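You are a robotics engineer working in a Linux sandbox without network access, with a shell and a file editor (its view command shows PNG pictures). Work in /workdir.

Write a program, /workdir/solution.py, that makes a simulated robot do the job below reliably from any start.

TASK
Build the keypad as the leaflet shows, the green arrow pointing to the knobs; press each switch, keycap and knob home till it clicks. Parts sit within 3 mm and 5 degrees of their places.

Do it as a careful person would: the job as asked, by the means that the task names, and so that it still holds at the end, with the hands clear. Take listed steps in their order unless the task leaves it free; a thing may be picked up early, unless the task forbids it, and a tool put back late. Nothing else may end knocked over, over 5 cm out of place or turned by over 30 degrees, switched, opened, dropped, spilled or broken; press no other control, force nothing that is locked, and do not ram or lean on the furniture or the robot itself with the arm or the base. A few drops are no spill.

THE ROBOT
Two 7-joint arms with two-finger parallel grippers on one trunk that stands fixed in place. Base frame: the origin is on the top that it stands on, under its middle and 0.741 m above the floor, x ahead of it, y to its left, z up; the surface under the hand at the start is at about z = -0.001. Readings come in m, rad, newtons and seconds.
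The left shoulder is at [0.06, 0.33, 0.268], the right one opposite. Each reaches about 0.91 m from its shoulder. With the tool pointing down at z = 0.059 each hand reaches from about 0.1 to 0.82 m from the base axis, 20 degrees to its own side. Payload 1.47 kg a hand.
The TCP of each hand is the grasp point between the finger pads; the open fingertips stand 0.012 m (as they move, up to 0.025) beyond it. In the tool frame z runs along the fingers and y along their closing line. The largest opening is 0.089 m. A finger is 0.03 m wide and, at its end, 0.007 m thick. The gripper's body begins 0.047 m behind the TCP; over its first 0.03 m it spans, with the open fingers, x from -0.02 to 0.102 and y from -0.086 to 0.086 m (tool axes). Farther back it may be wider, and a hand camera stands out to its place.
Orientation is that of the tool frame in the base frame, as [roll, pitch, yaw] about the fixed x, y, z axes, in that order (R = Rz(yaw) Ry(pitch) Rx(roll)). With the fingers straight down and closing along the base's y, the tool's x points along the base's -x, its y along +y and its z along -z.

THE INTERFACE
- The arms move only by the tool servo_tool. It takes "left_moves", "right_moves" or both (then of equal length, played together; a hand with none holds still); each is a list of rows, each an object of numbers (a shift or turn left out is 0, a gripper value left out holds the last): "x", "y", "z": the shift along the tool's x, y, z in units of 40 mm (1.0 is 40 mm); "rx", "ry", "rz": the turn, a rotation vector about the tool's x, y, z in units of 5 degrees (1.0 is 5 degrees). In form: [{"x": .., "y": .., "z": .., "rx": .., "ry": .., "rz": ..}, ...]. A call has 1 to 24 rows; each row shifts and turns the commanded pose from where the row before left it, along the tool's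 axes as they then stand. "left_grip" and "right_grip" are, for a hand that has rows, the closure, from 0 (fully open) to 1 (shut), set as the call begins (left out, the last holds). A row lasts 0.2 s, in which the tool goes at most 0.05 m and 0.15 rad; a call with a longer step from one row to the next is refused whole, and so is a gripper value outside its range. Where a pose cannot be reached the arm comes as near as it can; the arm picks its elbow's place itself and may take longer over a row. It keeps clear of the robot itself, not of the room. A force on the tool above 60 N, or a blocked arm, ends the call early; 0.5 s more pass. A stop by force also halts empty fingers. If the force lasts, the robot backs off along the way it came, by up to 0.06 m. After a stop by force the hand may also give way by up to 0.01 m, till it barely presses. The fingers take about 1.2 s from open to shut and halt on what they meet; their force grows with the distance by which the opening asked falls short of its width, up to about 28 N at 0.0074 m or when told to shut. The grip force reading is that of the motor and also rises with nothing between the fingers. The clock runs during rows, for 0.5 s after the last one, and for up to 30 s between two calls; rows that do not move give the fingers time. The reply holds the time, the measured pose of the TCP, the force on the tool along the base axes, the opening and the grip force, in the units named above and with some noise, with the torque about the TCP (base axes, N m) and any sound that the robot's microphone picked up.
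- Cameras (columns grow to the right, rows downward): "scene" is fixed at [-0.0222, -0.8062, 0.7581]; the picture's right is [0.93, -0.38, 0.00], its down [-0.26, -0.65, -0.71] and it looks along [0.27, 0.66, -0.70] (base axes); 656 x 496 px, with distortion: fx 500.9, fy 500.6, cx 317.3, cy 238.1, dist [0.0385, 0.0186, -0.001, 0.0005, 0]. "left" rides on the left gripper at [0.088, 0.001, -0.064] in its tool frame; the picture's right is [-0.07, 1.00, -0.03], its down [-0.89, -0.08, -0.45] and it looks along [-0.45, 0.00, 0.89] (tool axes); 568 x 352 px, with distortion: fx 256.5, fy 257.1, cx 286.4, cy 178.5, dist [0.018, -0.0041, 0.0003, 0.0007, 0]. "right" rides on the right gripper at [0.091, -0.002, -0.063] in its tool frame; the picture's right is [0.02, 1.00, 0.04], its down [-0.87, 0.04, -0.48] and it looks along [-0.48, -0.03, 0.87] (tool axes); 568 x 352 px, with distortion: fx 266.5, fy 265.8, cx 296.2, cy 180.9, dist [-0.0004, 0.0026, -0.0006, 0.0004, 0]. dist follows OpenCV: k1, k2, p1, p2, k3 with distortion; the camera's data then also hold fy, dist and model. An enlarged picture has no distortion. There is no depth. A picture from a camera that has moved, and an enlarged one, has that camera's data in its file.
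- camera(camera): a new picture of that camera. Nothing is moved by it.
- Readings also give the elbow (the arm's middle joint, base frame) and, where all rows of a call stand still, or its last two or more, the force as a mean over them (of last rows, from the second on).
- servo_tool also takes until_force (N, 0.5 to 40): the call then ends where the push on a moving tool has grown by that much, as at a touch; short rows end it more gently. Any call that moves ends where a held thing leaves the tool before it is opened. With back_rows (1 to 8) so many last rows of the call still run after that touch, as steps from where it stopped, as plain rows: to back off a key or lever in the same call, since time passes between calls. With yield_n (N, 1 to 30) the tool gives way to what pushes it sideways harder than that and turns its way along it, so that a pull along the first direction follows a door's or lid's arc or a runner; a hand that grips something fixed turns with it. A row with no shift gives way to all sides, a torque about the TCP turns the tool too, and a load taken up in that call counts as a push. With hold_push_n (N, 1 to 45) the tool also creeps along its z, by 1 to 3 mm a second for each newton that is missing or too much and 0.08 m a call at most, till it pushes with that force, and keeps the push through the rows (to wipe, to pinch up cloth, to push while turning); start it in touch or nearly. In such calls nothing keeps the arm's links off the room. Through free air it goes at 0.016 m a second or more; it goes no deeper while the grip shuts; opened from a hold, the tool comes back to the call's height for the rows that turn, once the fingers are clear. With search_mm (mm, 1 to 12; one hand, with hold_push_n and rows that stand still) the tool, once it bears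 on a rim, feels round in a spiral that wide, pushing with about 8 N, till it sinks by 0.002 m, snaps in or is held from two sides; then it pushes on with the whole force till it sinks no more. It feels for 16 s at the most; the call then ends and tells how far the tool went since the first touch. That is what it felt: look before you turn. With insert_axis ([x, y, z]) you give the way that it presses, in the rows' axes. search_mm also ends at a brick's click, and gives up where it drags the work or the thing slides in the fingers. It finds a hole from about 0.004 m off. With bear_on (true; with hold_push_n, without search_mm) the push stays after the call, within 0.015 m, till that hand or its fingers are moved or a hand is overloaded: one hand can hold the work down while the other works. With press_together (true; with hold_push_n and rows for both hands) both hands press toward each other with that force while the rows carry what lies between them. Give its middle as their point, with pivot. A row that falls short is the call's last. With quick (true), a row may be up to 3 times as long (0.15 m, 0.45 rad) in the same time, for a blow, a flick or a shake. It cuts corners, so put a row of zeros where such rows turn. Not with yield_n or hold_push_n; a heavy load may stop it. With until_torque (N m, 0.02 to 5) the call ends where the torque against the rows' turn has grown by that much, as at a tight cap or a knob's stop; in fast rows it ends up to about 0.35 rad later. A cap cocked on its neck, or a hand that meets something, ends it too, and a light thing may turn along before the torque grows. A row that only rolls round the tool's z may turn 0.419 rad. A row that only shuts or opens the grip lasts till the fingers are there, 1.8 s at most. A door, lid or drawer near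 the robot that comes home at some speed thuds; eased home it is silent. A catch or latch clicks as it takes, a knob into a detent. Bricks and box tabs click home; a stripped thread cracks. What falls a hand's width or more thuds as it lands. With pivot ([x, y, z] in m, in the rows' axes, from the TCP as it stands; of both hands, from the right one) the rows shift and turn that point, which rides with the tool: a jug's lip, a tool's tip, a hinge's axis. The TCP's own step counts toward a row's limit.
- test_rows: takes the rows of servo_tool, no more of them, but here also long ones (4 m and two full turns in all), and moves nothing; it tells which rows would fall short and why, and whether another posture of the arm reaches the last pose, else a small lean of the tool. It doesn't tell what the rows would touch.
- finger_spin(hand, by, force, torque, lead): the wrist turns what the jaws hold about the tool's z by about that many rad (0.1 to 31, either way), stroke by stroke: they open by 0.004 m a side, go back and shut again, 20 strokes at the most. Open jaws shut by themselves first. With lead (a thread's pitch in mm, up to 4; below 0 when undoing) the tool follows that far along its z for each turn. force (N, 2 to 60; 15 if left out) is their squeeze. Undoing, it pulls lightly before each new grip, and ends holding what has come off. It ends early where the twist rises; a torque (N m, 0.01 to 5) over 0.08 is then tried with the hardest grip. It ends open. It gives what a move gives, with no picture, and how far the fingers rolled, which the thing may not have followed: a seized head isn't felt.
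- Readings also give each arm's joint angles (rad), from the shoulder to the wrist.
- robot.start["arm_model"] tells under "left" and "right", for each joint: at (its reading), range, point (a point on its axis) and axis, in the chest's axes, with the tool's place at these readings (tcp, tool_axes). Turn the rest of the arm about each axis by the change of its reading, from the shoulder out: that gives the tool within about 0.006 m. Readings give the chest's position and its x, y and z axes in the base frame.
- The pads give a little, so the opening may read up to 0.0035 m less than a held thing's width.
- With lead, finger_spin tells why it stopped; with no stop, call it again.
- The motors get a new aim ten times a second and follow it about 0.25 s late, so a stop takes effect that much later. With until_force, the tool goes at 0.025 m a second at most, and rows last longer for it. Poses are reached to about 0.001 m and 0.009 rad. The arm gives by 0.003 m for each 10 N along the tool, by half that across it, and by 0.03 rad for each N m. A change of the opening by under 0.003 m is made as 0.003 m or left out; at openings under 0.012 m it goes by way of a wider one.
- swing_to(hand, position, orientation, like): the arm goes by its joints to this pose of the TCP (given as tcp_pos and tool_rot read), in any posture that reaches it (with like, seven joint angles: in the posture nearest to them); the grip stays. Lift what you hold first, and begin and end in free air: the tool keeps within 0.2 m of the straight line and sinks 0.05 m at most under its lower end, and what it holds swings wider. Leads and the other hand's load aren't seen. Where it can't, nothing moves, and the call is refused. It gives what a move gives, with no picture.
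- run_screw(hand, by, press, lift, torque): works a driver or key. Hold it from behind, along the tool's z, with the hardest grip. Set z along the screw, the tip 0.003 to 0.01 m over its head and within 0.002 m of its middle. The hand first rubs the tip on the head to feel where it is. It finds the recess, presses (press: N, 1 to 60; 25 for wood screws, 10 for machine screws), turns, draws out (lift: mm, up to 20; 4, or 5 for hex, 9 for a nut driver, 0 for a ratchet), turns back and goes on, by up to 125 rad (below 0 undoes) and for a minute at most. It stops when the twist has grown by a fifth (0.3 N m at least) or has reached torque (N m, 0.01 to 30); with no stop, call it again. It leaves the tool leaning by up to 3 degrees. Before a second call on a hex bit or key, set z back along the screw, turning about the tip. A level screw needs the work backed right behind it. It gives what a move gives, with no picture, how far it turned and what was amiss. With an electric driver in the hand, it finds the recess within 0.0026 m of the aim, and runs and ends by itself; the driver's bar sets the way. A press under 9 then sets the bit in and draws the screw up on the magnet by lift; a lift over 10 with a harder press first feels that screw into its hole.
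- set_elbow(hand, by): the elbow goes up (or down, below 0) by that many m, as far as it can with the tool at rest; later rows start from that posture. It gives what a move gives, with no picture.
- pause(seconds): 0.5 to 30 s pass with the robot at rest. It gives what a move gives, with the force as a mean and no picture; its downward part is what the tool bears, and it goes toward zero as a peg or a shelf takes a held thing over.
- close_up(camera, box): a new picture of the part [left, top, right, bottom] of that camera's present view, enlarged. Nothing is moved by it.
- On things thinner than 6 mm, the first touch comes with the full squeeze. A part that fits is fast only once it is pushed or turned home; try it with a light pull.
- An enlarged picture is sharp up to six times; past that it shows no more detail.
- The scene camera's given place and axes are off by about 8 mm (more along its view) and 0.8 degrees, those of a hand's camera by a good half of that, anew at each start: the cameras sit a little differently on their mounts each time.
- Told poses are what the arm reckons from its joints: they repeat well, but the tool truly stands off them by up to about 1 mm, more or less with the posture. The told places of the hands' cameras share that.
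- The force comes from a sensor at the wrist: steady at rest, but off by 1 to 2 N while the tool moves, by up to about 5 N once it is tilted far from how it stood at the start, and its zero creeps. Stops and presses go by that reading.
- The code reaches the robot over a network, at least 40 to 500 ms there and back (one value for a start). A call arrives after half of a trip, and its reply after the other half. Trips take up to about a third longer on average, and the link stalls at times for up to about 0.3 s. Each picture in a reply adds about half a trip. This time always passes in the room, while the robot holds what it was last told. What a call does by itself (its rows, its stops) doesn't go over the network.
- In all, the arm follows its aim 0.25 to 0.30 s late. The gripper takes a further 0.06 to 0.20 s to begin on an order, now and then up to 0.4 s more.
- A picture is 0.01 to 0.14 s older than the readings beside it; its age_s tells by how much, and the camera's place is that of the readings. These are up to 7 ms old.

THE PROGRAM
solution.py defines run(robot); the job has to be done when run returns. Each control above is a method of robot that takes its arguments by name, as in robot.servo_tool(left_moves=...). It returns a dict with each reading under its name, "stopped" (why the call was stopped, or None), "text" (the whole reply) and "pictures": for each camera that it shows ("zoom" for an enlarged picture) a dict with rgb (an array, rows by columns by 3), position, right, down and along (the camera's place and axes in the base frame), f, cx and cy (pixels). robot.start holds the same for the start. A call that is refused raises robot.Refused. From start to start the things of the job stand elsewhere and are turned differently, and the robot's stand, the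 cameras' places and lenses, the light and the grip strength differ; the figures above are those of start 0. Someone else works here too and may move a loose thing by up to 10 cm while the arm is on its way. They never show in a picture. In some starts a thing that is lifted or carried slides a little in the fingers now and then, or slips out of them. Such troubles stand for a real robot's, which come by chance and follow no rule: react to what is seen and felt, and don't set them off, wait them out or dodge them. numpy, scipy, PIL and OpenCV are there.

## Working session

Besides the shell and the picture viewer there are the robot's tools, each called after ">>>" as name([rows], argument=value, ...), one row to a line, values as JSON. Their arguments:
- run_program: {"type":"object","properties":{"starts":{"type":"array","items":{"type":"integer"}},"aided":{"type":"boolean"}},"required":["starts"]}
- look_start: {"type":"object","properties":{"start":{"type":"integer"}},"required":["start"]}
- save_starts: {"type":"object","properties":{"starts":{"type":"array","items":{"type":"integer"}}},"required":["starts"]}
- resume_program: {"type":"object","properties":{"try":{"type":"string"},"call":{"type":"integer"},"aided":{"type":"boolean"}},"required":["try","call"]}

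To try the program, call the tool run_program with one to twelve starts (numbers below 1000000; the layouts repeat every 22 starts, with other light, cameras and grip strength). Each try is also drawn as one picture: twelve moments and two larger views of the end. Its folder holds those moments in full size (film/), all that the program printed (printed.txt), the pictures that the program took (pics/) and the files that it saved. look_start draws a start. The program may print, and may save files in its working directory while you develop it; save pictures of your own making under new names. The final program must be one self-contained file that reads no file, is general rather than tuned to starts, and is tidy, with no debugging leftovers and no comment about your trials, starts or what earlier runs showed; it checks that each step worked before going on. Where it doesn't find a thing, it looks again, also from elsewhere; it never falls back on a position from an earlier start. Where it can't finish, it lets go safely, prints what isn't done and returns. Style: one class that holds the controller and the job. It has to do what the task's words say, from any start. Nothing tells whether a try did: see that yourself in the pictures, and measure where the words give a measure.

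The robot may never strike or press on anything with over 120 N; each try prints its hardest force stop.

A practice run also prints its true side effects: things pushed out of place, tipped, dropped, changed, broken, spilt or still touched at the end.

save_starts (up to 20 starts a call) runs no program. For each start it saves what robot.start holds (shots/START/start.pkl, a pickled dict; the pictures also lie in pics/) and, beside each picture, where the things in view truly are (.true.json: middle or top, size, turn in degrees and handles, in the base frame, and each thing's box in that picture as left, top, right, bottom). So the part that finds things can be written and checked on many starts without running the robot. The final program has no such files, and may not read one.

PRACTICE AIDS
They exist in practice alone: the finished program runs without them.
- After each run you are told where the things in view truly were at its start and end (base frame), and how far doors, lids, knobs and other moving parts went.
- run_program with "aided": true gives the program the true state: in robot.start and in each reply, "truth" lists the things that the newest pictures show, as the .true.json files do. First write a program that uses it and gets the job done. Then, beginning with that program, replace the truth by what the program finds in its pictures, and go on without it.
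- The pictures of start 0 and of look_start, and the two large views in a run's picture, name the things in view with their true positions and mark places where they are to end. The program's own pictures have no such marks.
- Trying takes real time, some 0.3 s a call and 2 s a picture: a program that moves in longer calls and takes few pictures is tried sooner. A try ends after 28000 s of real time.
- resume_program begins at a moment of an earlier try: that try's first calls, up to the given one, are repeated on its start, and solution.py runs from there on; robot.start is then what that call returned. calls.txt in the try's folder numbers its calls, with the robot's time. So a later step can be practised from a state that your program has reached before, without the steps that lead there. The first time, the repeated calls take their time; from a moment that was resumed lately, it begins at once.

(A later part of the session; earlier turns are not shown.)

```bash
cd /workdir && ls && wc -l src/*.py && cat dev/b.sh && cat src/a_head.py src/e_arm.py
```

```text
dev
old
pics
runs
shots
solution.py
src
start0
view
  130 src/a_head.py
   64 src/b_leaflet.py
  250 src/c_shapes.py
  188 src/d_find.py
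  233 src/e_arm.py
  333 src/f_ctrl.py
  585 src/g_job.py
 1783 total
#!/bin/bash
cd /workdir && cat src/*.py dev/spy.py dev/${1:-full}.py > solution.py && python -c "import ast;ast.parse(open('solution.py').read())" && date
"""Builds the keypad: seven switches, then two rows of keycaps as the leaflet shows, then two knobs.

Lengths are in metres in the base frame. The shapes of the parts are given at nominal size and are
multiplied by the scale that is measured on the case.
"""
import contextlib
import itertools
from collections import Counter
from types import SimpleNamespace as Item

import cv2
import numpy as np
from scipy.optimize import least_squares, linear_sum_assignment
from scipy.spatial import ConvexHull
from scipy.spatial.transform import Rotation

MM = 0.001
UP = np.array([0.0, 0.0, 1.0])
HANDS = ("left", "right")
SQUARE = np.array([(-1.0, -1.0), (1.0, -1.0), (1.0, 1.0), (-1.0, 1.0)])

# The case, in its own frame: origin in the middle of the plate, x toward the knobs.
# The sockets are listed in the order in which the leaflet caps them.
CASE_HALF = np.array([82, 50]) * MM
CASE_HEIGHT = 24 * MM
SOCKETS = np.array([(26 * k - 48.6, 22) for k in range(3)] + [(26 * k - 61.6, -24) for k in range(4)]) * MM
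SHAFTS = np.array([(56, 22), (56, -24)]) * MM
SEATS = np.vstack([SOCKETS, SHAFTS])
COLOURS = ("red", "yellow", "green", "blue", "purple", "white", "black")
NEEDED = ("switch",) * len(SOCKETS) + COLOURS + ("knob",) * len(SHAFTS)


# ---------------------------------------------------------------- geometry and cameras

def turn(axis, angle):
    return Rotation.from_euler(axis, angle).as_matrix()


def wrap(angle, period=2 * np.pi):
    return (angle + period / 2) % period - period / 2


def norm(vectors):
    return np.linalg.norm(vectors, axis=-1)


def unit(vectors):
    return vectors / np.maximum(norm(vectors), 1e-12)[..., None]


def lifted(points, z):
    """Points of a plane at the height z."""
    points = np.asarray(points, float)[..., :2]
    return np.concatenate([points, np.full(points.shape[:-1] + (1,), z)], -1)


def make_view(picture, camera):
    """A picture with its camera's data; pixel centres lie on whole numbers."""
    axes = Rotation.from_matrix([picture["right"], picture["down"], picture["along"]]).as_matrix()
    return Item(rgb=np.ascontiguousarray(picture["rgb"], np.float32), camera=camera, axes=axes, blinds=[],
                position=np.array(picture["position"], float),
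                focal=np.array([picture["f"], picture.get("fy", picture["f"])], float),
                centre=np.array([picture["cx"], picture["cy"]], float) - 0.5,
                dist=np.array(picture.get("dist", np.zeros(5)), float))


def remounted(view, mount):
    """The view with its camera shifted by mount[:3] and turned by mount[3:], in its own axes."""
    return Item(**{**vars(view), "position": view.position + mount[:3] @ view.axes,
                   "axes": Rotation.from_rotvec(mount[3:]).as_matrix().T @ view.axes})


def distort(view, flat):
    k1, k2, p1, p2 = view.dist[:4]
    x, y = flat[..., 0], flat[..., 1]
    r2 = np.minimum(x * x + y * y, 3.0)
    gain = 1 + k1 * r2 + k2 * r2 * r2
    return np.stack([x * gain + 2 * p1 * x * y + p2 * (r2 + 2 * x * x),
                     y * gain + p1 * (r2 + 2 * y * y) + 2 * p2 * x * y], -1)


def project(view, points):
    local = (np.asarray(points) - view.position) @ view.axes.T
    return view.centre + view.focal * distort(view, local[..., :2] / np.maximum(local[..., 2:], 1e-3))


def rays(view, pixels):
    seen = (np.asarray(pixels, float) - view.centre) / view.focal
    flat = seen
    for _ in range(6):
        flat = flat + seen - distort(view, flat)
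    return unit(lifted(flat, 1.0) @ view.axes)


def on_level(view, pixels, z):
    """Where the rays through these pixels meet the level plane at z."""
    ray = rays(view, pixels)
    return view.position + ray * ((z - view.position[2]) / np.minimum(ray[..., 2:], -1e-3))


def in_picture(view, pixels, margin=0.0):
    size = np.array(view.rgb.shape[1::-1])
    return ((pixels >= margin) & (pixels <= size - 1 - margin)).all(-1)


def sample(image, pixels):
    """Bilinear samples of an image at an (n, m, 2) array of pixels."""
    return cv2.remap(image, np.ascontiguousarray(pixels, np.float32), None, cv2.INTER_LINEAR,
                     borderMode=cv2.BORDER_REPLICATE)


def dark_quads(grey, levels, min_area, opening):
    """Four-sided dark patches, corners clockwise in the picture, each listed once."""
    found = []
    for level in levels:
        mask = cv2.morphologyEx((grey < level).astype(np.uint8), cv2.MORPH_OPEN,
                                np.ones((opening, opening), np.uint8))
        for contour in cv2.findContours(mask, cv2.RETR_LIST, cv2.CHAIN_APPROX_NONE)[0]:
            area = -cv2.contourArea(contour, True)
            if area < min_area:
                continue
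            hull = cv2.convexHull(contour).astype(np.float32)
            if len(hull) < 4 or area < 0.85 * cv2.contourArea(hull):
                continue
            quad = cv2.approxPolyN(hull, 4).reshape(-1, 2)
            if len(quad) != 4 or area < 0.82 * cv2.contourArea(quad):
                continue
            if all(norm(quad[:, None] - known).min(1).max() > 1.5 for known in found):
                found.append(quad)
    return found


# ---------------------------------------------------------------- the arms
# A hand's pose is (x, y, z, yaw, tilt): the place of its fingertips, the direction in which its camera
# stands out, and how far the fingertips are swung to that side from pointing straight down.

SHOULDER = {"left": np.array([0.06, 0.33, 0.268]), "right": np.array([0.06, -0.33, 0.268])}
JOINT_SIGNS = {"left": np.array([-1, 1, -1, 1, -1, 1, -1]), "right": np.ones(7)}
UPPER_ARM = np.array([0.0525, 0.0, 0.293])
FOREARM = np.array([-0.0775, 0.0, 0.3425])
WRIST_OFFSET = 0.076
HAND_LENGTH = 0.247
FINGERTIP = 0.0245
FINGER_HALF = 0.015
FULL_OPENING = 0.0889
ARM_GIVE = np.array([0.15, 0.15, 0.35]) * MM  # for each newton
JOINT_LIMITS = np.array([3.0, 1.95, 3.0, 3.13, 3.0, 3.05, 3.0])

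# Balls that cover the right shoulder, upper arm, forearm, wrist and tool: x, y, z in the link's frame, and the radius.
# The left arm is the mirror image of the right.
LINK_BALLS = {
    1: [(0, 0.065, 0, 0.058), (0, 0.06, 0.08, 0.055)],
    2: [(0, 0, 0.13, 0.06), (0.01, 0, 0.21, 0.056), (0.052, 0, 0.293, 0.058), (0.052, -0.065, 0.293, 0.055)],
    3: [(-0.06, -0.055, 0.06, 0.055), (-0.078, 0, 0.11, 0.055), (-0.078, 0, 0.18, 0.05), (-0.078, 0, 0.25, 0.055)],
    5: [(0, 0.03, 0, 0.055), (0, -0.03, 0, 0.055), (-0.076, 0, 0, 0.05), (-0.076, 0, 0.06, 0.042)],
    6: [(0, 0, -0.13, 0.042), (0, 0.018, -0.085, 0.038), (0, -0.018, -0.085, 0.038),
        (0, 0.035, -0.055, 0.022), (0, -0.035, -0.055, 0.022), (0.06, 0, -0.09, 0.02),
        (0.093, 0, -0.072, 0.022), (0, 0, -0.015, 0.03), (0, 0, 0.01, 0.024)]}
RADII = np.array([ball[3] for balls in LINK_BALLS.values() for ball in balls])
FIRST_HAND_BALL = sum(len(LINK_BALLS[link]) for link in (1, 2, 3))
FINGER_BALLS = 2
# Upright cylinders of the trunk and of the arms' feet: x, y, radius, top.
TRUNK = [(0.0, 0.0, 0.052, 0.04), (0.0, 0.0, 0.018, 1.0), (0.0, 0.0, 0.035, 0.11), (0.04, 0.0, 0.028, 0.11)]
FOOT = {hand: (*SHOULDER[hand][:2], 0.055, 0.33) for hand in HANDS}


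def other(hand):
    return HANDS[1 - HANDS.index(hand)]


def pose_at(place, z, yaw, tilt=0.0):
    return np.array([place[0], place[1], z, yaw, tilt])


def raised(pose, by):
    return pose + (0, 0, by, 0, 0)


def heading(yaw):
    return np.array([np.cos(yaw), np.sin(yaw), 0.0])


def low_pose(point, yaw, tilt, ahead):
    """The pose, tilted by so many degrees, whose fingertips reach down to a point's level so many mm ahead of it."""
    tilt = np.radians(tilt)
    return pose_at(point + ahead * MM * heading(yaw), point[2] + FINGER_HALF * abs(np.sin(tilt)), yaw, tilt)


def tool_frames(poses):
    """TCPs and tool axes of an array of poses."""
    poses = np.atleast_2d(poses)
    axes = turn("z", poses[:, [3]]) @ np.diag([1.0, -1.0, -1.0]) @ turn("y", poses[:, [4]])
    return poses[:, :3] - FINGERTIP * axes[:, :, 2], axes


def pose_of(tcp, axes):
    yaw = np.arctan2(axes[0, 1], -axes[1, 1])
    return np.array([*tcp + FINGERTIP * axes[:, 2], yaw, np.arctan2(axes[:, 2] @ heading(yaw), -axes[2, 2])])


def held_by(part, tcp, axes):
    """The part in the frame of the tool."""
    return moved(part, -tcp, axes.T, tcp)


def poses_for(held, places, yaws):
    """The poses that stand a held part upright at these places and yaws."""
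    tilt = np.arctan2(held.axes[0, 2], -held.axes[2, 2])
    (tcp,), (axes,) = tool_frames(pose_at((0, 0), 0, 0, tilt))
    carried = moved(held, tcp, axes, np.zeros(3))
    yaws = np.reshape(yaws, (-1, 1)) - yaw_of(carried)
    return np.hstack([places - turn("z", yaws) @ carried.place, yaws, np.full_like(yaws, tilt)])


def gaps_to(things, points):
    """A lower bound of each point's distance to the nearest of these bodies."""
    gaps = np.full(points.shape[:-1], np.inf)
    for thing in things:
        for planes in (one.planes for one in thing.shape.solids):
            gaps = np.minimum(gaps, (on_body(thing, points) @ planes[:, :3].T + planes[:, 3]).max(-1))
    return gaps


def finger_room(poses, opening, things):
    """How far the open fingers keep from these bodies at each pose."""
    outline = np.array([(x * half, side * (opening / 2 + y), FINGERTIP - back) for side in (1, -1)
                        for x in np.linspace(-1, 1, 9)
                        for half, y, back in np.array([(15, 0, 0), (15, 7.5, 0), (12, 14, 9), (10, 19, 28)]) * MM])
    tcps, axes = tool_frames(poses)
    return gaps_to(things, tcps[:, None] + outline @ axes.transpose(0, 2, 1)).min(1)


def steps_along(path, length, angle):
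    """Poses along a path, without its first, no farther apart than this length and angle."""
    steps = []
    for a, b in zip(path, path[1:]):
        swing = norm(b[3:] - a[3:])
        count = np.ceil(max((norm(b[:3] - a[:3]) + FINGERTIP * abs(b[4] - a[4])) / length, swing / angle, 1))
        steps.append(np.linspace(a, b, int(count) + 1)[1:])
    return np.vstack(steps)


def rows_through(frame, frames):
    """The rows that take the tool from one frame through the others."""
    rows = []
    for (tcp, axes), (next_tcp, next_axes) in zip([frame] + frames, frames):
        shift = (next_tcp - tcp) @ axes / 0.04
        spin = Rotation.from_matrix(axes.T @ next_axes).as_rotvec(degrees=True) / 5
        rows.append(dict(zip(("x", "y", "z", "rx", "ry", "rz"), np.r_[shift, spin].round(6).tolist())))
    return rows


def arm_frames(hand, joints):
    """Origins and axes of the seven links, for an (n, 7) array of joint angles. The last is the tool's frame."""
    angles = np.atleast_2d(joints) * JOINT_SIGNS[hand]
    axes = list(itertools.accumulate((turn(a, angles[:, [k]]) for k, a in enumerate("zyzyzyz")), np.matmul))
    shoulder = np.tile(SHOULDER[hand], (len(angles), 1))
    elbow = shoulder + axes[2] @ UPPER_ARM
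    wrist = elbow + axes[3] @ FOREARM
    tcp = wrist + axes[5] @ (-WRIST_OFFSET, 0.0, HAND_LENGTH)
    return [shoulder] * 3 + [elbow, wrist, wrist, tcp], axes[:6] + [axes[6] * (-1, -1, 1)]


def arm_balls(hand, joints):
    """Centres of the balls that cover the arm."""
    origins, axes = arm_frames(hand, joints)
    mirror = (1, JOINT_SIGNS[hand][0], 1)
    return np.concatenate([origins[link][:, None] + (np.array(balls)[:, :3] * mirror) @ axes[link].transpose(0, 2, 1)
                           for link, balls in LINK_BALLS.items()], axis=1)


def tracked_joints(hand, joints, paths):
    """The postures in which the arm follows each path of poses, if it moves its joints as little as it can."""
    joints = np.tile(joints, (len(paths), 1))
    postures = []
    for poses in paths.transpose(1, 0, 2):
        tcp, tool = tool_frames(poses)
        for _ in range(2):
            origins, axes = arm_frames(hand, joints)
            pivots = np.stack([link[:, :, 2 - k % 2] for k, link in enumerate(axes)], 1) * JOINT_SIGNS[hand][:, None]
            slopes = np.concatenate([np.cross(pivots, origins[6][:, None] - np.stack(origins, 1)), pivots], -1)
            error = np.hstack([tcp - origins[6], Rotation.from_matrix(tool @ axes[6].transpose(0, 2, 1)).as_rotvec()])
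            pull = np.linalg.solve(slopes.transpose(0, 2, 1) @ slopes + 1e-5 * np.eye(6), error[..., None])
            joints = joints + (slopes @ pull)[..., 0]
        postures.append(joints)
    return np.stack(postures, 1)


def likely_joints(hand, poses):
    """The most upright posture for each pose, and how awkward it is (infinite where there is none)."""
    def angle_about(axis, a, b):
        return np.arctan2((np.cross(a, b) * axis).sum(-1), (a * b).sum(-1))

    upper, fore = norm(UPPER_ARM), norm(FOREARM)
    upper_kink, fore_kink = np.arcsin(UPPER_ARM[0] / upper), np.arcsin(-FOREARM[0] / fore)
    tcp, axes = tool_frames(poses)
    x, y, z = axes.transpose(2, 0, 1)[:, :, None]
    root = tcp[:, None] - HAND_LENGTH * z - SHOULDER[hand]
    swivel = np.array([0, 0.2, -0.2, 0.5, -0.5, 0.9, -0.9, 1.3, -1.3, 1.7, -1.7])
    q7 = wrap(np.arctan2(-(root * y)[..., :2].sum(-1), (root * x)[..., :2].sum(-1)) + swivel)
    outward = np.cos(q7)[..., None] * x - np.sin(q7)[..., None] * y
    reach = root - WRIST_OFFSET * outward
    along, across = (reach * z).sum(-1), (reach * outward).sum(-1)
    cos_bend = (norm(reach) ** 2 - upper ** 2 - fore ** 2) / (2 * upper * fore)
    bend = np.arccos(np.clip(cos_bend, -1, 1))
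    slant = np.arctan2(upper * np.sin(bend), fore + upper * np.cos(bend)) + fore_kink
    cos_wrist = norm(reach) * np.cos(slant) / np.hypot(along, across)
    q4 = bend + upper_kink + fore_kink
    q6 = np.arctan2(across, along) - np.arccos(np.clip(cos_wrist, -1, 1))
    forearm = np.sin(q6)[..., None] * outward + np.cos(q6)[..., None] * z
    hinge = unit(np.cross(reach, forearm))
    q5 = angle_about(forearm, hinge, np.cross(outward, z))
    arm = np.cos(q4)[..., None] * forearm - np.sin(q4)[..., None] * np.cross(hinge, forearm)
    side = np.where((np.cross(UP, arm) * hinge).sum(-1) < 0, -1, 1)
    q2 = side * np.arccos(np.clip(arm[..., 2], -1, 1))
    q1 = np.arctan2(side * arm[..., 1], side * arm[..., 0])
    q3 = angle_about(arm, np.stack([-np.sin(q1), np.cos(q1), 0 * q1], -1), hinge)
    possible = (cos_bend < 0.99) & (abs(cos_wrist) < 1) & (q4 < JOINT_LIMITS[3]) & (abs(q7) < JOINT_LIMITS[6])
    awkward = np.where(possible, 2 * abs(hinge[..., 2]) + 0.5 * abs(swivel), np.inf)
    best = np.arange(len(tcp)), awkward.argmin(1)
    return np.stack([q1, q2, q3, q4, q5, q6, q7], -1)[best] * JOINT_SIGNS[hand], awkward[best]


def cylinder_gap(points, x, y, radius, top):
    side, above = norm(points[..., :2] - (x, y)) - radius, points[..., 2] - top
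    return np.where(above > 0, np.hypot(np.maximum(side, 0), above), side)


def body_gap(hand, balls):
    """How far each posture keeps from the trunk and the arms' feet."""
    gaps = [(cylinder_gap(balls, *cylinder) - RADII).min(1) for cylinder in TRUNK + [FOOT[other(hand)]]]
    gaps.append((cylinder_gap(balls, *FOOT[hand]) - RADII)[:, FIRST_HAND_BALL:].min(1))
    return np.min(gaps, axis=0)


def arms_gap(balls, other_balls):
    """How far each posture of one arm keeps from all the given postures of the other."""
    return np.min([(norm(balls[:, :, None] - one) - RADII - RADII[:, None]).min((1, 2))
                   for one in other_balls], axis=0)


def leaflet_gap(leaflet, points):
    """A lower bound of the distance to the leaflet and its stand."""
    x, y, z = np.moveaxis((points - leaflet.origin) @ leaflet.axes, -1, 0)
    front = z * np.cos(LEAFLET_LEAN) - y * np.sin(LEAFLET_LEAN)
    profile = np.max([front, z - LEAFLET_SIZE[2], y - LEAFLET_SIZE[1]], axis=0)
    side = abs(x) - LEAFLET_SIZE[0] / 2
    return np.where((side > 0) & (profile > 0), np.hypot(side, profile), np.maximum(side, profile))


def likely_walls(leaflet, free_balls):
    """Planes (normals, offsets) beyond which a wall may stand: behind the leaflet and at the table's ends.

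    The leaflet may stand askew, so each wall is taken at three angles. None cuts where the arms are.
    """
    normals, offsets = [], []
    sides = [(0, 0.75, 0.3), (90, 0.25, 0.1), (180, 0.7, 0.18)]
    for (angle, distance, elbow_room), skew in itertools.product(sides, (-10, 0, 10)):
        normal = leaflet.axes @ heading(np.radians(angle + skew))
        normals.append(normal)
        offsets.append(max(leaflet.origin @ normal + distance, (free_balls @ normal + RADII).max() + 0.01,
                           *(SHOULDER[hand] @ normal + elbow_room for hand in HANDS)))
    return np.array(normals), np.array(offsets)
```

```bash
cd /workdir && cat src/f_ctrl.py
```

```text
# ---------------------------------------------------------------- the controller and the job

TRAVEL_HEIGHT = 0.072
# How high over a part's foot the fingertips take it, and how wide it is there.
GRIP_HEIGHT = {"switch": 8.6 * MM, "knob": 3.5 * MM, **dict.fromkeys(COLOURS, 2 * MM)}
GRIP_WIDTH = {"switch": 13.8 * MM, "knob": 21.9 * MM, **dict.fromkeys(COLOURS, 18 * MM)}
# A part that is nearer than this to its home has found the way in.
ENTERED = 2.6 * MM
# The hand tips a fallen part by this much before it sets it down; the part drops the rest of the way onto its foot.
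RIGHTING = np.radians(80)


class KeypadJob:
    """Drives the robot through the job.

    A step that doesn't work out raises RuntimeError and is tried again. A search in vain raises LookupError.
    """

    def __init__(self, robot):
        self.robot = robot
        self.readings = dict(robot.start)
        self.first_views = {name: make_view(picture, name) for name, picture in robot.start["pictures"].items()}
        self.lens = {hand: self.in_tool_frame(self.first_views[hand], *self.frame(hand)) for hand in HANDS}
        self.mount = {name: np.zeros(6) for name in self.first_views}
        self.random = np.random.default_rng(0)
        self.clicks = 0
        self.table = -0.005
        self.scale = 0.96
        self.white = np.ones(3)
        self.leaflet = self.walls = self.colours = self.case = None
        self.calibrations = {}
        self.held = dict.fromkeys(HANDS)
        self.failed_poses = {hand: [] for hand in HANDS}
        self.failed_seats = Counter()
        self.parts = []
        self.bare_spots = []
        self.trace = None
        self.vain_searches = 0
        self.stacks = [["hole"] for _ in SOCKETS] + [["shaft"] for _ in SHAFTS]

    # ------------------------------------------------------------ moving

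    def frame(self, hand):
        """The measured TCP and tool axes."""
        return (np.array(self.readings[hand + "_tcp_pos"]),
                Rotation.from_euler("xyz", self.readings[hand + "_tool_rot"]).as_matrix())

    def pose(self, hand):
        return pose_of(*self.frame(hand))

    def gap(self, hand):
        return self.readings[hand + "_finger_gap"]

    def force(self, hand):
        return np.array(self.readings[hand + "_force"])

    def joints(self, hand):
        return np.array(self.readings[hand + "_joint angles"])

    def balls(self, hand):
        return arm_balls(hand, self.joints(hand))

    def servo(self, hand, rows, opening=None, **options):
        """Runs rows of the tool's servo. Returns whether a touch that was asked for ended them."""
        grip = {} if opening is None else {hand + "_grip": 1 - opening / FULL_OPENING}
        for batch in np.array_split(rows, -(-len(rows) // 24)):
            reply = self.robot.servo_tool(**{hand + "_moves": list(batch)}, **grip, **options)
            self.readings.update(reply)
            self.clicks += any(line.startswith("heard") and ("snap" in line or "click" in line)
                               for line in reply["text"].splitlines())
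            if self.held[hand] and (self.gap(hand) < 5 * MM or "left the tool" in (reply["stopped"] or "")):
                self.held[hand], self.trace = None, self.pose(hand)[:3]
                raise RuntimeError(f"a part slipped out of the {hand} hand")
            if reply["stopped"] and options:
                return True
            if reply["stopped"] or "out of reach" in reply["text"]:
                raise RuntimeError(f"the {hand} hand was {reply['stopped'] or 'short of its aim'}")
        return False

    def move(self, hand, *path, step=0.045, rest=1, **options):
        """Goes through these poses on straight lines, then rests for so many rows."""
        start = self.pose(hand)
        start[3] = path[0][3] - wrap(path[0][3] - start[3])
        frames = list(zip(*tool_frames(steps_along([start, *path], step, 0.14))))
        return self.servo(hand, rows_through(self.frame(hand), frames) + [{}] * rest, **options)

    def feel(self, hand, goal, slow=6 * MM):
        """Goes straight to a pose, the last stretch slowly, but stops at a touch. Returns whether it did."""
        way = wrap(goal - self.pose(hand))
        length = norm(way[:3])
        left = np.arange(0, min(slow, length - MM) + 0.1 * MM, 1.5 * MM)[:0:-1]
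        return self.move(hand, *(goal - way * rest / length for rest in left), goal, step=5 * MM, rest=0, until_force=4.0)

    def shift(self, hand, by, times=1, **options):
        """Shifts the tool by a vector, without a turn."""
        tcp, axes = self.frame(hand)
        return self.servo(hand, rows_through((tcp, axes), [(tcp + by, axes)]) * times, **options)

    def settle(self, hand, goal, tolerance):
        """Trims the pose till it is this near the goal along each axis, or as near as a few tries get it."""
        for gain in 1.0, 0.7, 0.5:
            error = goal[:3] - self.pose(hand)[:3]
            if (abs(error) < tolerance).all():
                break
            self.shift(hand, gain * error)

    def above(self, pose):
        return np.r_[pose[:2], self.table + TRAVEL_HEIGHT + FINGER_HALF * abs(np.sin(pose[4])), pose[3:]]

    def rise(self, hand):
        if self.pose(hand)[2] < self.above(self.pose(hand))[2] - 5 * MM:
            self.move(hand, self.above(self.pose(hand)), step=0.02)

    def set_opening(self, hand, opening):
        self.servo(hand, [{}, {}], opening)

    def judge(self, hand, joints):
        """For each posture, how far it keeps from the room, and a cost for coming near anything or near a joint's end."""
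        balls = arm_balls(hand, joints)
        normals, offsets = self.walls
        room = (np.minimum(leaflet_gap(self.leaflet, balls), (offsets - balls @ normals.T).min(2)) - RADII).min(1)
        over_work = balls[..., 2] - self.table - 0.018
        if self.calibrations:
            over_work = np.minimum(over_work, norm(np.maximum(abs(on_body(self.case, balls)) - (*CASE_HALF, 0.02), 0)))
        body = body_gap(hand, balls)
        cost = (60 * np.maximum(0.035 - room, 0) + 40 * np.maximum(0.025 - body, 0)
                + 8 * np.maximum(abs(joints) - JOINT_LIMITS + 0.22, 0).sum(1)
                + 3 * np.maximum(1.0 - joints[:, 3], 0) + 4 * np.clip(0.4 - joints[:, 5], 0, 0.8))
        return np.minimum(room, (over_work - RADII)[:, :-FINGER_BALLS].min(1)), np.where(body < -0.025, np.inf, cost)

    def pose_costs(self, hand, poses):
        """How ill each pose suits the hand. Poses like one that has failed cost more."""
        joints, awkward = likely_joints(hand, poses)
        room, costs = self.judge(hand, joints)
        for failed in self.failed_poses[hand]:
            costs += 2.5 * (abs(wrap(poses - failed)) < (0.02, 0.02, np.inf, 0.25, 0.15)).all(-1)
        return np.where(room < 0.003, np.inf, costs + awkward)

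    def effort(self, hand, poses):
        """The cost of each pose and of the way there."""
        way = wrap(poses - self.pose(hand))
        return self.pose_costs(hand, poses) + 0.3 * norm(way[:, :3]) + 0.08 * abs(way[:, 3])

    def best_first(self, hand, poses, extra=0.0):
        """The poses that the hand may take, the easiest first."""
        costs = self.effort(hand, poses) + extra
        return poses[np.argsort(costs)[:np.isfinite(costs).sum()]]

    def in_reach(self, hand, path):
        """Asks the robot whether the hand can follow this path from where it is."""
        poses = steps_along(path, 0.2, 0.9)
        rows = rows_through(self.frame(hand), list(zip(*tool_frames(poses))))
        try:
            return "would fall short" not in self.robot.test_rows(**{hand + "_moves": rows})["text"]
        except self.robot.Refused:
            return False

    def routes(self, hand, stops):
        """Paths through these poses on which the arm keeps clear of the room and of its joints' ends, best first.

        Each goes to the first stop by way of a middle pose, on the straight line or off it.
        """
        start, joints = self.pose(hand), self.joints(hand)
        short_turn = wrap(stops[0][3] - start[3])
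        paths = []
        for swing in short_turn, short_turn - np.copysign(2 * np.pi, short_turn):
            ends = np.array(stops) + (0, 0, 0, start[3] + swing - stops[0][3], 0)
            spread = np.linspace(0, 1, 60)[:, None]
            shares = 0.5 + self.random.uniform(-0.5, 0.5, (60, 4))[:, [0, 0, 1, 2, 3]] * (spread > 0)
            detours = self.random.normal(0, 1, (60, 5)) * (0.15, 0.15, 0.08, 0.7, 0.15) * spread
            detours[:, 2] = np.maximum(detours[:, 2], 0)
            paths += [[start, via, *ends] for via in start + shares * (ends[0] - start) + detours]
        paths = np.array(paths)
        poses = np.concatenate([np.linspace(paths[:, leg], paths[:, leg + 1], 13 if leg < 2 else 5, axis=1)[:, bool(leg):]
                                for leg in range(len(stops) + 1)], axis=1)
        postures = tracked_joints(hand, joints, poses)
        flat = postures.reshape(-1, 7)
        room, costs = (np.reshape(values, poses.shape[:2]) for values in self.judge(hand, flat))
        apart = arms_gap(arm_balls(hand, flat), self.balls(other(hand))).reshape(room.shape)
        penalty = np.minimum(costs, 12.0) + 60 * np.maximum(0.03 - apart, 0)
        rows = np.maximum(norm(np.diff(paths[..., :3], axis=1)) / 0.045, norm(np.diff(paths[..., 3:], axis=1)) / 0.14)
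        drift = norm(postures[:, -1] - likely_joints(hand, stops[-1])[0])
        totals = 0.05 * rows.sum(1) + penalty.max(1) + 3 * penalty.mean(1) + 0.4 * drift
        sound = ((room.min(1) >= min(0.003, room[0, 0] - 0.002)) & (abs(np.diff(postures, axis=1)) < 0.9).all((1, 2))
                 & (abs(postures) < np.maximum(JOINT_LIMITS, abs(joints) + 0.01)).all((1, 2)))
        return paths[sound][np.argsort(totals[sound])]

    def route(self, hand, stops):
        """A path to the first of these poses, from which the others are in reach; or None."""
        return next((list(path[:3]) for path in self.routes(hand, stops)[:7:3] if self.in_reach(hand, path)), None)

    def follow(self, hand, path, opening=None):
        """Goes along a path and comes to rest. The elbow sags to one side over many moves, so it is lifted again."""
        self.move(hand, *path[1:], rest=2, opening=opening)
        upright, awkward = likely_joints(hand, self.pose(hand))
        sag = np.subtract(*arm_frames(hand, [upright[0], self.joints(hand)])[0][3])
        if np.isfinite(awkward[0]) and norm(sag) > 0.07 and sag[2] > 0.015:
            with contextlib.suppress(self.robot.Refused):
                self.readings.update(self.robot.set_elbow(hand=hand, by=round(float(sag[2]) - 0.002, 3)))

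    def make_room(self, hand, stops):
        """Parks the other arm if it is in the way of these poses."""
        idle = other(hand)
        needed = arm_balls(hand, likely_joints(hand, steps_along([self.pose(hand), *stops], 0.08, 10))[0])
        gap = arms_gap(self.balls(idle), needed)[0]
        if gap > 0.06:
            return
        spots = np.array([pose_at(SHOULDER[idle] + reach * heading(bearing), self.table + height, bearing + roll)
                          for reach in (0.26, 0.33, 0.42, 0.52) for bearing in np.radians(np.arange(-90, 91, 15))
                          for height in (0.1, 0.17, 0.33) for roll in np.radians([-135, -70, 0, 70, 135])])
        gaps = arms_gap(arm_balls(idle, likely_joints(idle, spots)[0]), needed)
        crowding = np.where(gaps > gap + 0.01, 20 * np.maximum(0.2 - gaps, 0) + 40 * np.maximum(0.05 - gaps, 0), np.inf)
        for spot in self.best_first(idle, spots, crowding)[:6]:
            path = self.route(idle, [spot])
            if path:
                return self.follow(idle, path)

    def travel(self, hand, *stops, opening=None):
        """Goes to the first pose if all are in reach from there, and comes to rest. Returns whether it did."""
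        if not np.isfinite(self.pose_costs(hand, np.array(stops))).all():
            return False
        self.make_room(hand, stops)
        self.failed_poses[hand].append(stops[-1])
        path = self.route(hand, stops)
        if path:
            self.follow(hand, path, opening)
            self.failed_poses[hand].pop()
        return bool(path)

    # ------------------------------------------------------------ looking

    @staticmethod
    def in_tool_frame(view, tcp, axes):
        return Item(**{**vars(view), "position": (view.position - tcp) @ axes, "axes": view.axes @ axes})

    def view_from(self, hand, tcp, axes):
        """The geometry of the hand's camera with the tool in this frame."""
        lens = remounted(self.lens[hand], self.mount[hand])
        return Item(**{**vars(lens), "position": tcp + axes @ lens.position, "axes": lens.axes @ axes.T,
                       "blinds": fingers(tcp, axes, 0.02)})

    def look(self, camera, at=None, radius=0.02):
        """A picture of all that the camera sees, or an enlarged one of the surroundings of a point."""
        wide = self.view_from(camera, *self.frame(camera)) if camera in HANDS else self.first_views[camera]
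        size = np.array(wide.rgb.shape[1::-1])
        half, middle = size / 2, size / 2
        if at is not None:
            depth = max((at - wide.position) @ wide.axes[2], 0.02)
            half = half * np.clip(radius * wide.focal[1] / depth / half[1], 1 / 6, 1)
            middle = np.clip(project(wide, at), half, size - half)
        box = np.r_[middle - half, middle + half].round().astype(int).tolist()
        told = make_view(self.robot.close_up(camera=camera, box=box)["pictures"]["zoom"], camera)
        told.rgb = (told.rgb / self.white).astype(np.float32)
        if camera in HANDS:
            told.blinds = fingers(*self.frame(camera), self.gap(camera))
        view = remounted(told, self.mount[camera])
        view.told = told
        return view

    def look_around(self):
        """Yields sets of views: those of the start, then new ones as the hands turn round where they are.

        The room isn't known yet, so only such moves are made as leave the upper arms all but still.
        """
        yield list(self.first_views.values())
        starts = {hand: (self.pose(hand), self.joints(hand), self.balls(hand)) for hand in HANDS}
        for roll, hand in itertools.product(np.radians([30, 75, 120, 165, 210, 255]), HANDS):
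            start, joints, balls = starts[hand]
            for lift in 0.08, 0.04, 0.0:
                goal = start + (0, 0, lift, roll * np.sign(joints[6]) * JOINT_SIGNS[hand][6], 0)
                path = [self.pose(hand), self.pose(hand) + wrap(goal - self.pose(hand))]
                postures = tracked_joints(hand, self.joints(hand), steps_along(path, 0.045, 0.14)[None])[0]
                stir = norm(arm_balls(hand, postures) - balls)[:, :len(LINK_BALLS[1] + LINK_BALLS[2])].max()
                if stir < 0.02 + 0.015 * roll and (abs(postures) < JOINT_LIMITS).all() and self.in_reach(hand, path):
                    self.move(hand, path[1], rest=2)
                    yield [self.look(hand), self.look("scene")]
                    break

    def read_leaflet(self):
        """Finds the leaflet's plan; takes from it the order of the caps, the room's layout and the light's colour."""
        for views in self.look_around():
            panels = [find_panel(self.look(glimpse.view.camera, radius=0.09,
                                           at=on_level(glimpse.view, glimpse.corners.mean(0), PANEL_PLACE[2])))
                      for glimpse in filter(None, map(find_panel, views))]
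            panels = sorted(filter(None, panels), key=lambda panel: panel.misfit)
            if panels:
                self.colours = panels[0].colours
                grey = np.mean([panel.grey for panel in panels], axis=0)
                self.white = grey / grey.mean()
                self.leaflet = locate_leaflet(panels)
                self.walls = likely_walls(self.leaflet, np.vstack([self.balls(hand) for hand in HANDS]))
                return
        raise LookupError("the leaflet is nowhere to be seen")

    def sight(self, view, points):
        """Which of these points the view shows well, with nothing of the robot in front of them."""
        line = points - view.position
        seen = (in_picture(view, project(view, points), 18) & (norm(line) < 0.48) & (unit(line)[:, 2] < -0.55)
                & ~hidden(view.position, points, view.blinds))
        between = view.position + line[:, None] * np.linspace(0.3, 1, 12)[:, None]
        seen &= leaflet_gap(self.leaflet, between).min(1) > 0
        for cylinder in TRUNK + list(FOOT.values()):
            seen &= cylinder_gap(between, *cylinder).min(1) > 0.012
        idle = self.balls(other(view.camera))[0, FIRST_HAND_BALL:]
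        return seen & ((norm(between[:, ::2, None] - idle) - RADII[FIRST_HAND_BALL:]).min((1, 2)) > 0.01)

    def survey(self, hands=HANDS, focus=None):
        """Yields views from one place after another, each showing what has so far been seen least.

        The surroundings of the focus come first, and from several sides.
        """
        grid = np.array(list(itertools.product(np.arange(-0.62, 0.64, 0.04), np.arange(-0.54, 0.15, 0.04), [0])))
        cells = lifted(self.leaflet.origin + grid @ self.leaflet.axes.T, self.table)
        interest = np.exp(-0.5 * norm((grid[:, :2] - (0, -0.18)) / (0.3, 0.17)) ** 2) * (cells[:, 0] > -0.03)
        if focus is not None:
            interest += 500 * np.exp(-0.5 * (norm((cells - focus)[:, :2]) / 0.07) ** 2)
        spots, sights = [], []
        for hand in hands:
            poses = np.array([pose_at(SHOULDER[hand] + reach * heading(bearing), self.table + 0.2, bearing + roll)
                              for reach, bearing, roll in self.random.uniform((0.22, -1.7, -2.4), (0.6, 1.7, 2.4), (400, 3))])
            for pose in poses[self.pose_costs(hand, poses) < 0.5][:100]:
                spots.append((hand, pose))
                sights.append(self.sight(self.view_from(hand, *next(zip(*tool_frames(pose)))), cells))
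        for _ in range(min(len(spots), 16)):
            best = np.argmax(sights @ interest)
            sights.pop(best)
            hand, pose = spots.pop(best)
            if self.travel(hand, pose, opening=None if self.held[hand] else 0.0):
                view = self.look(hand)
                interest[self.sight(view, cells)] *= 0.12
                yield view
```

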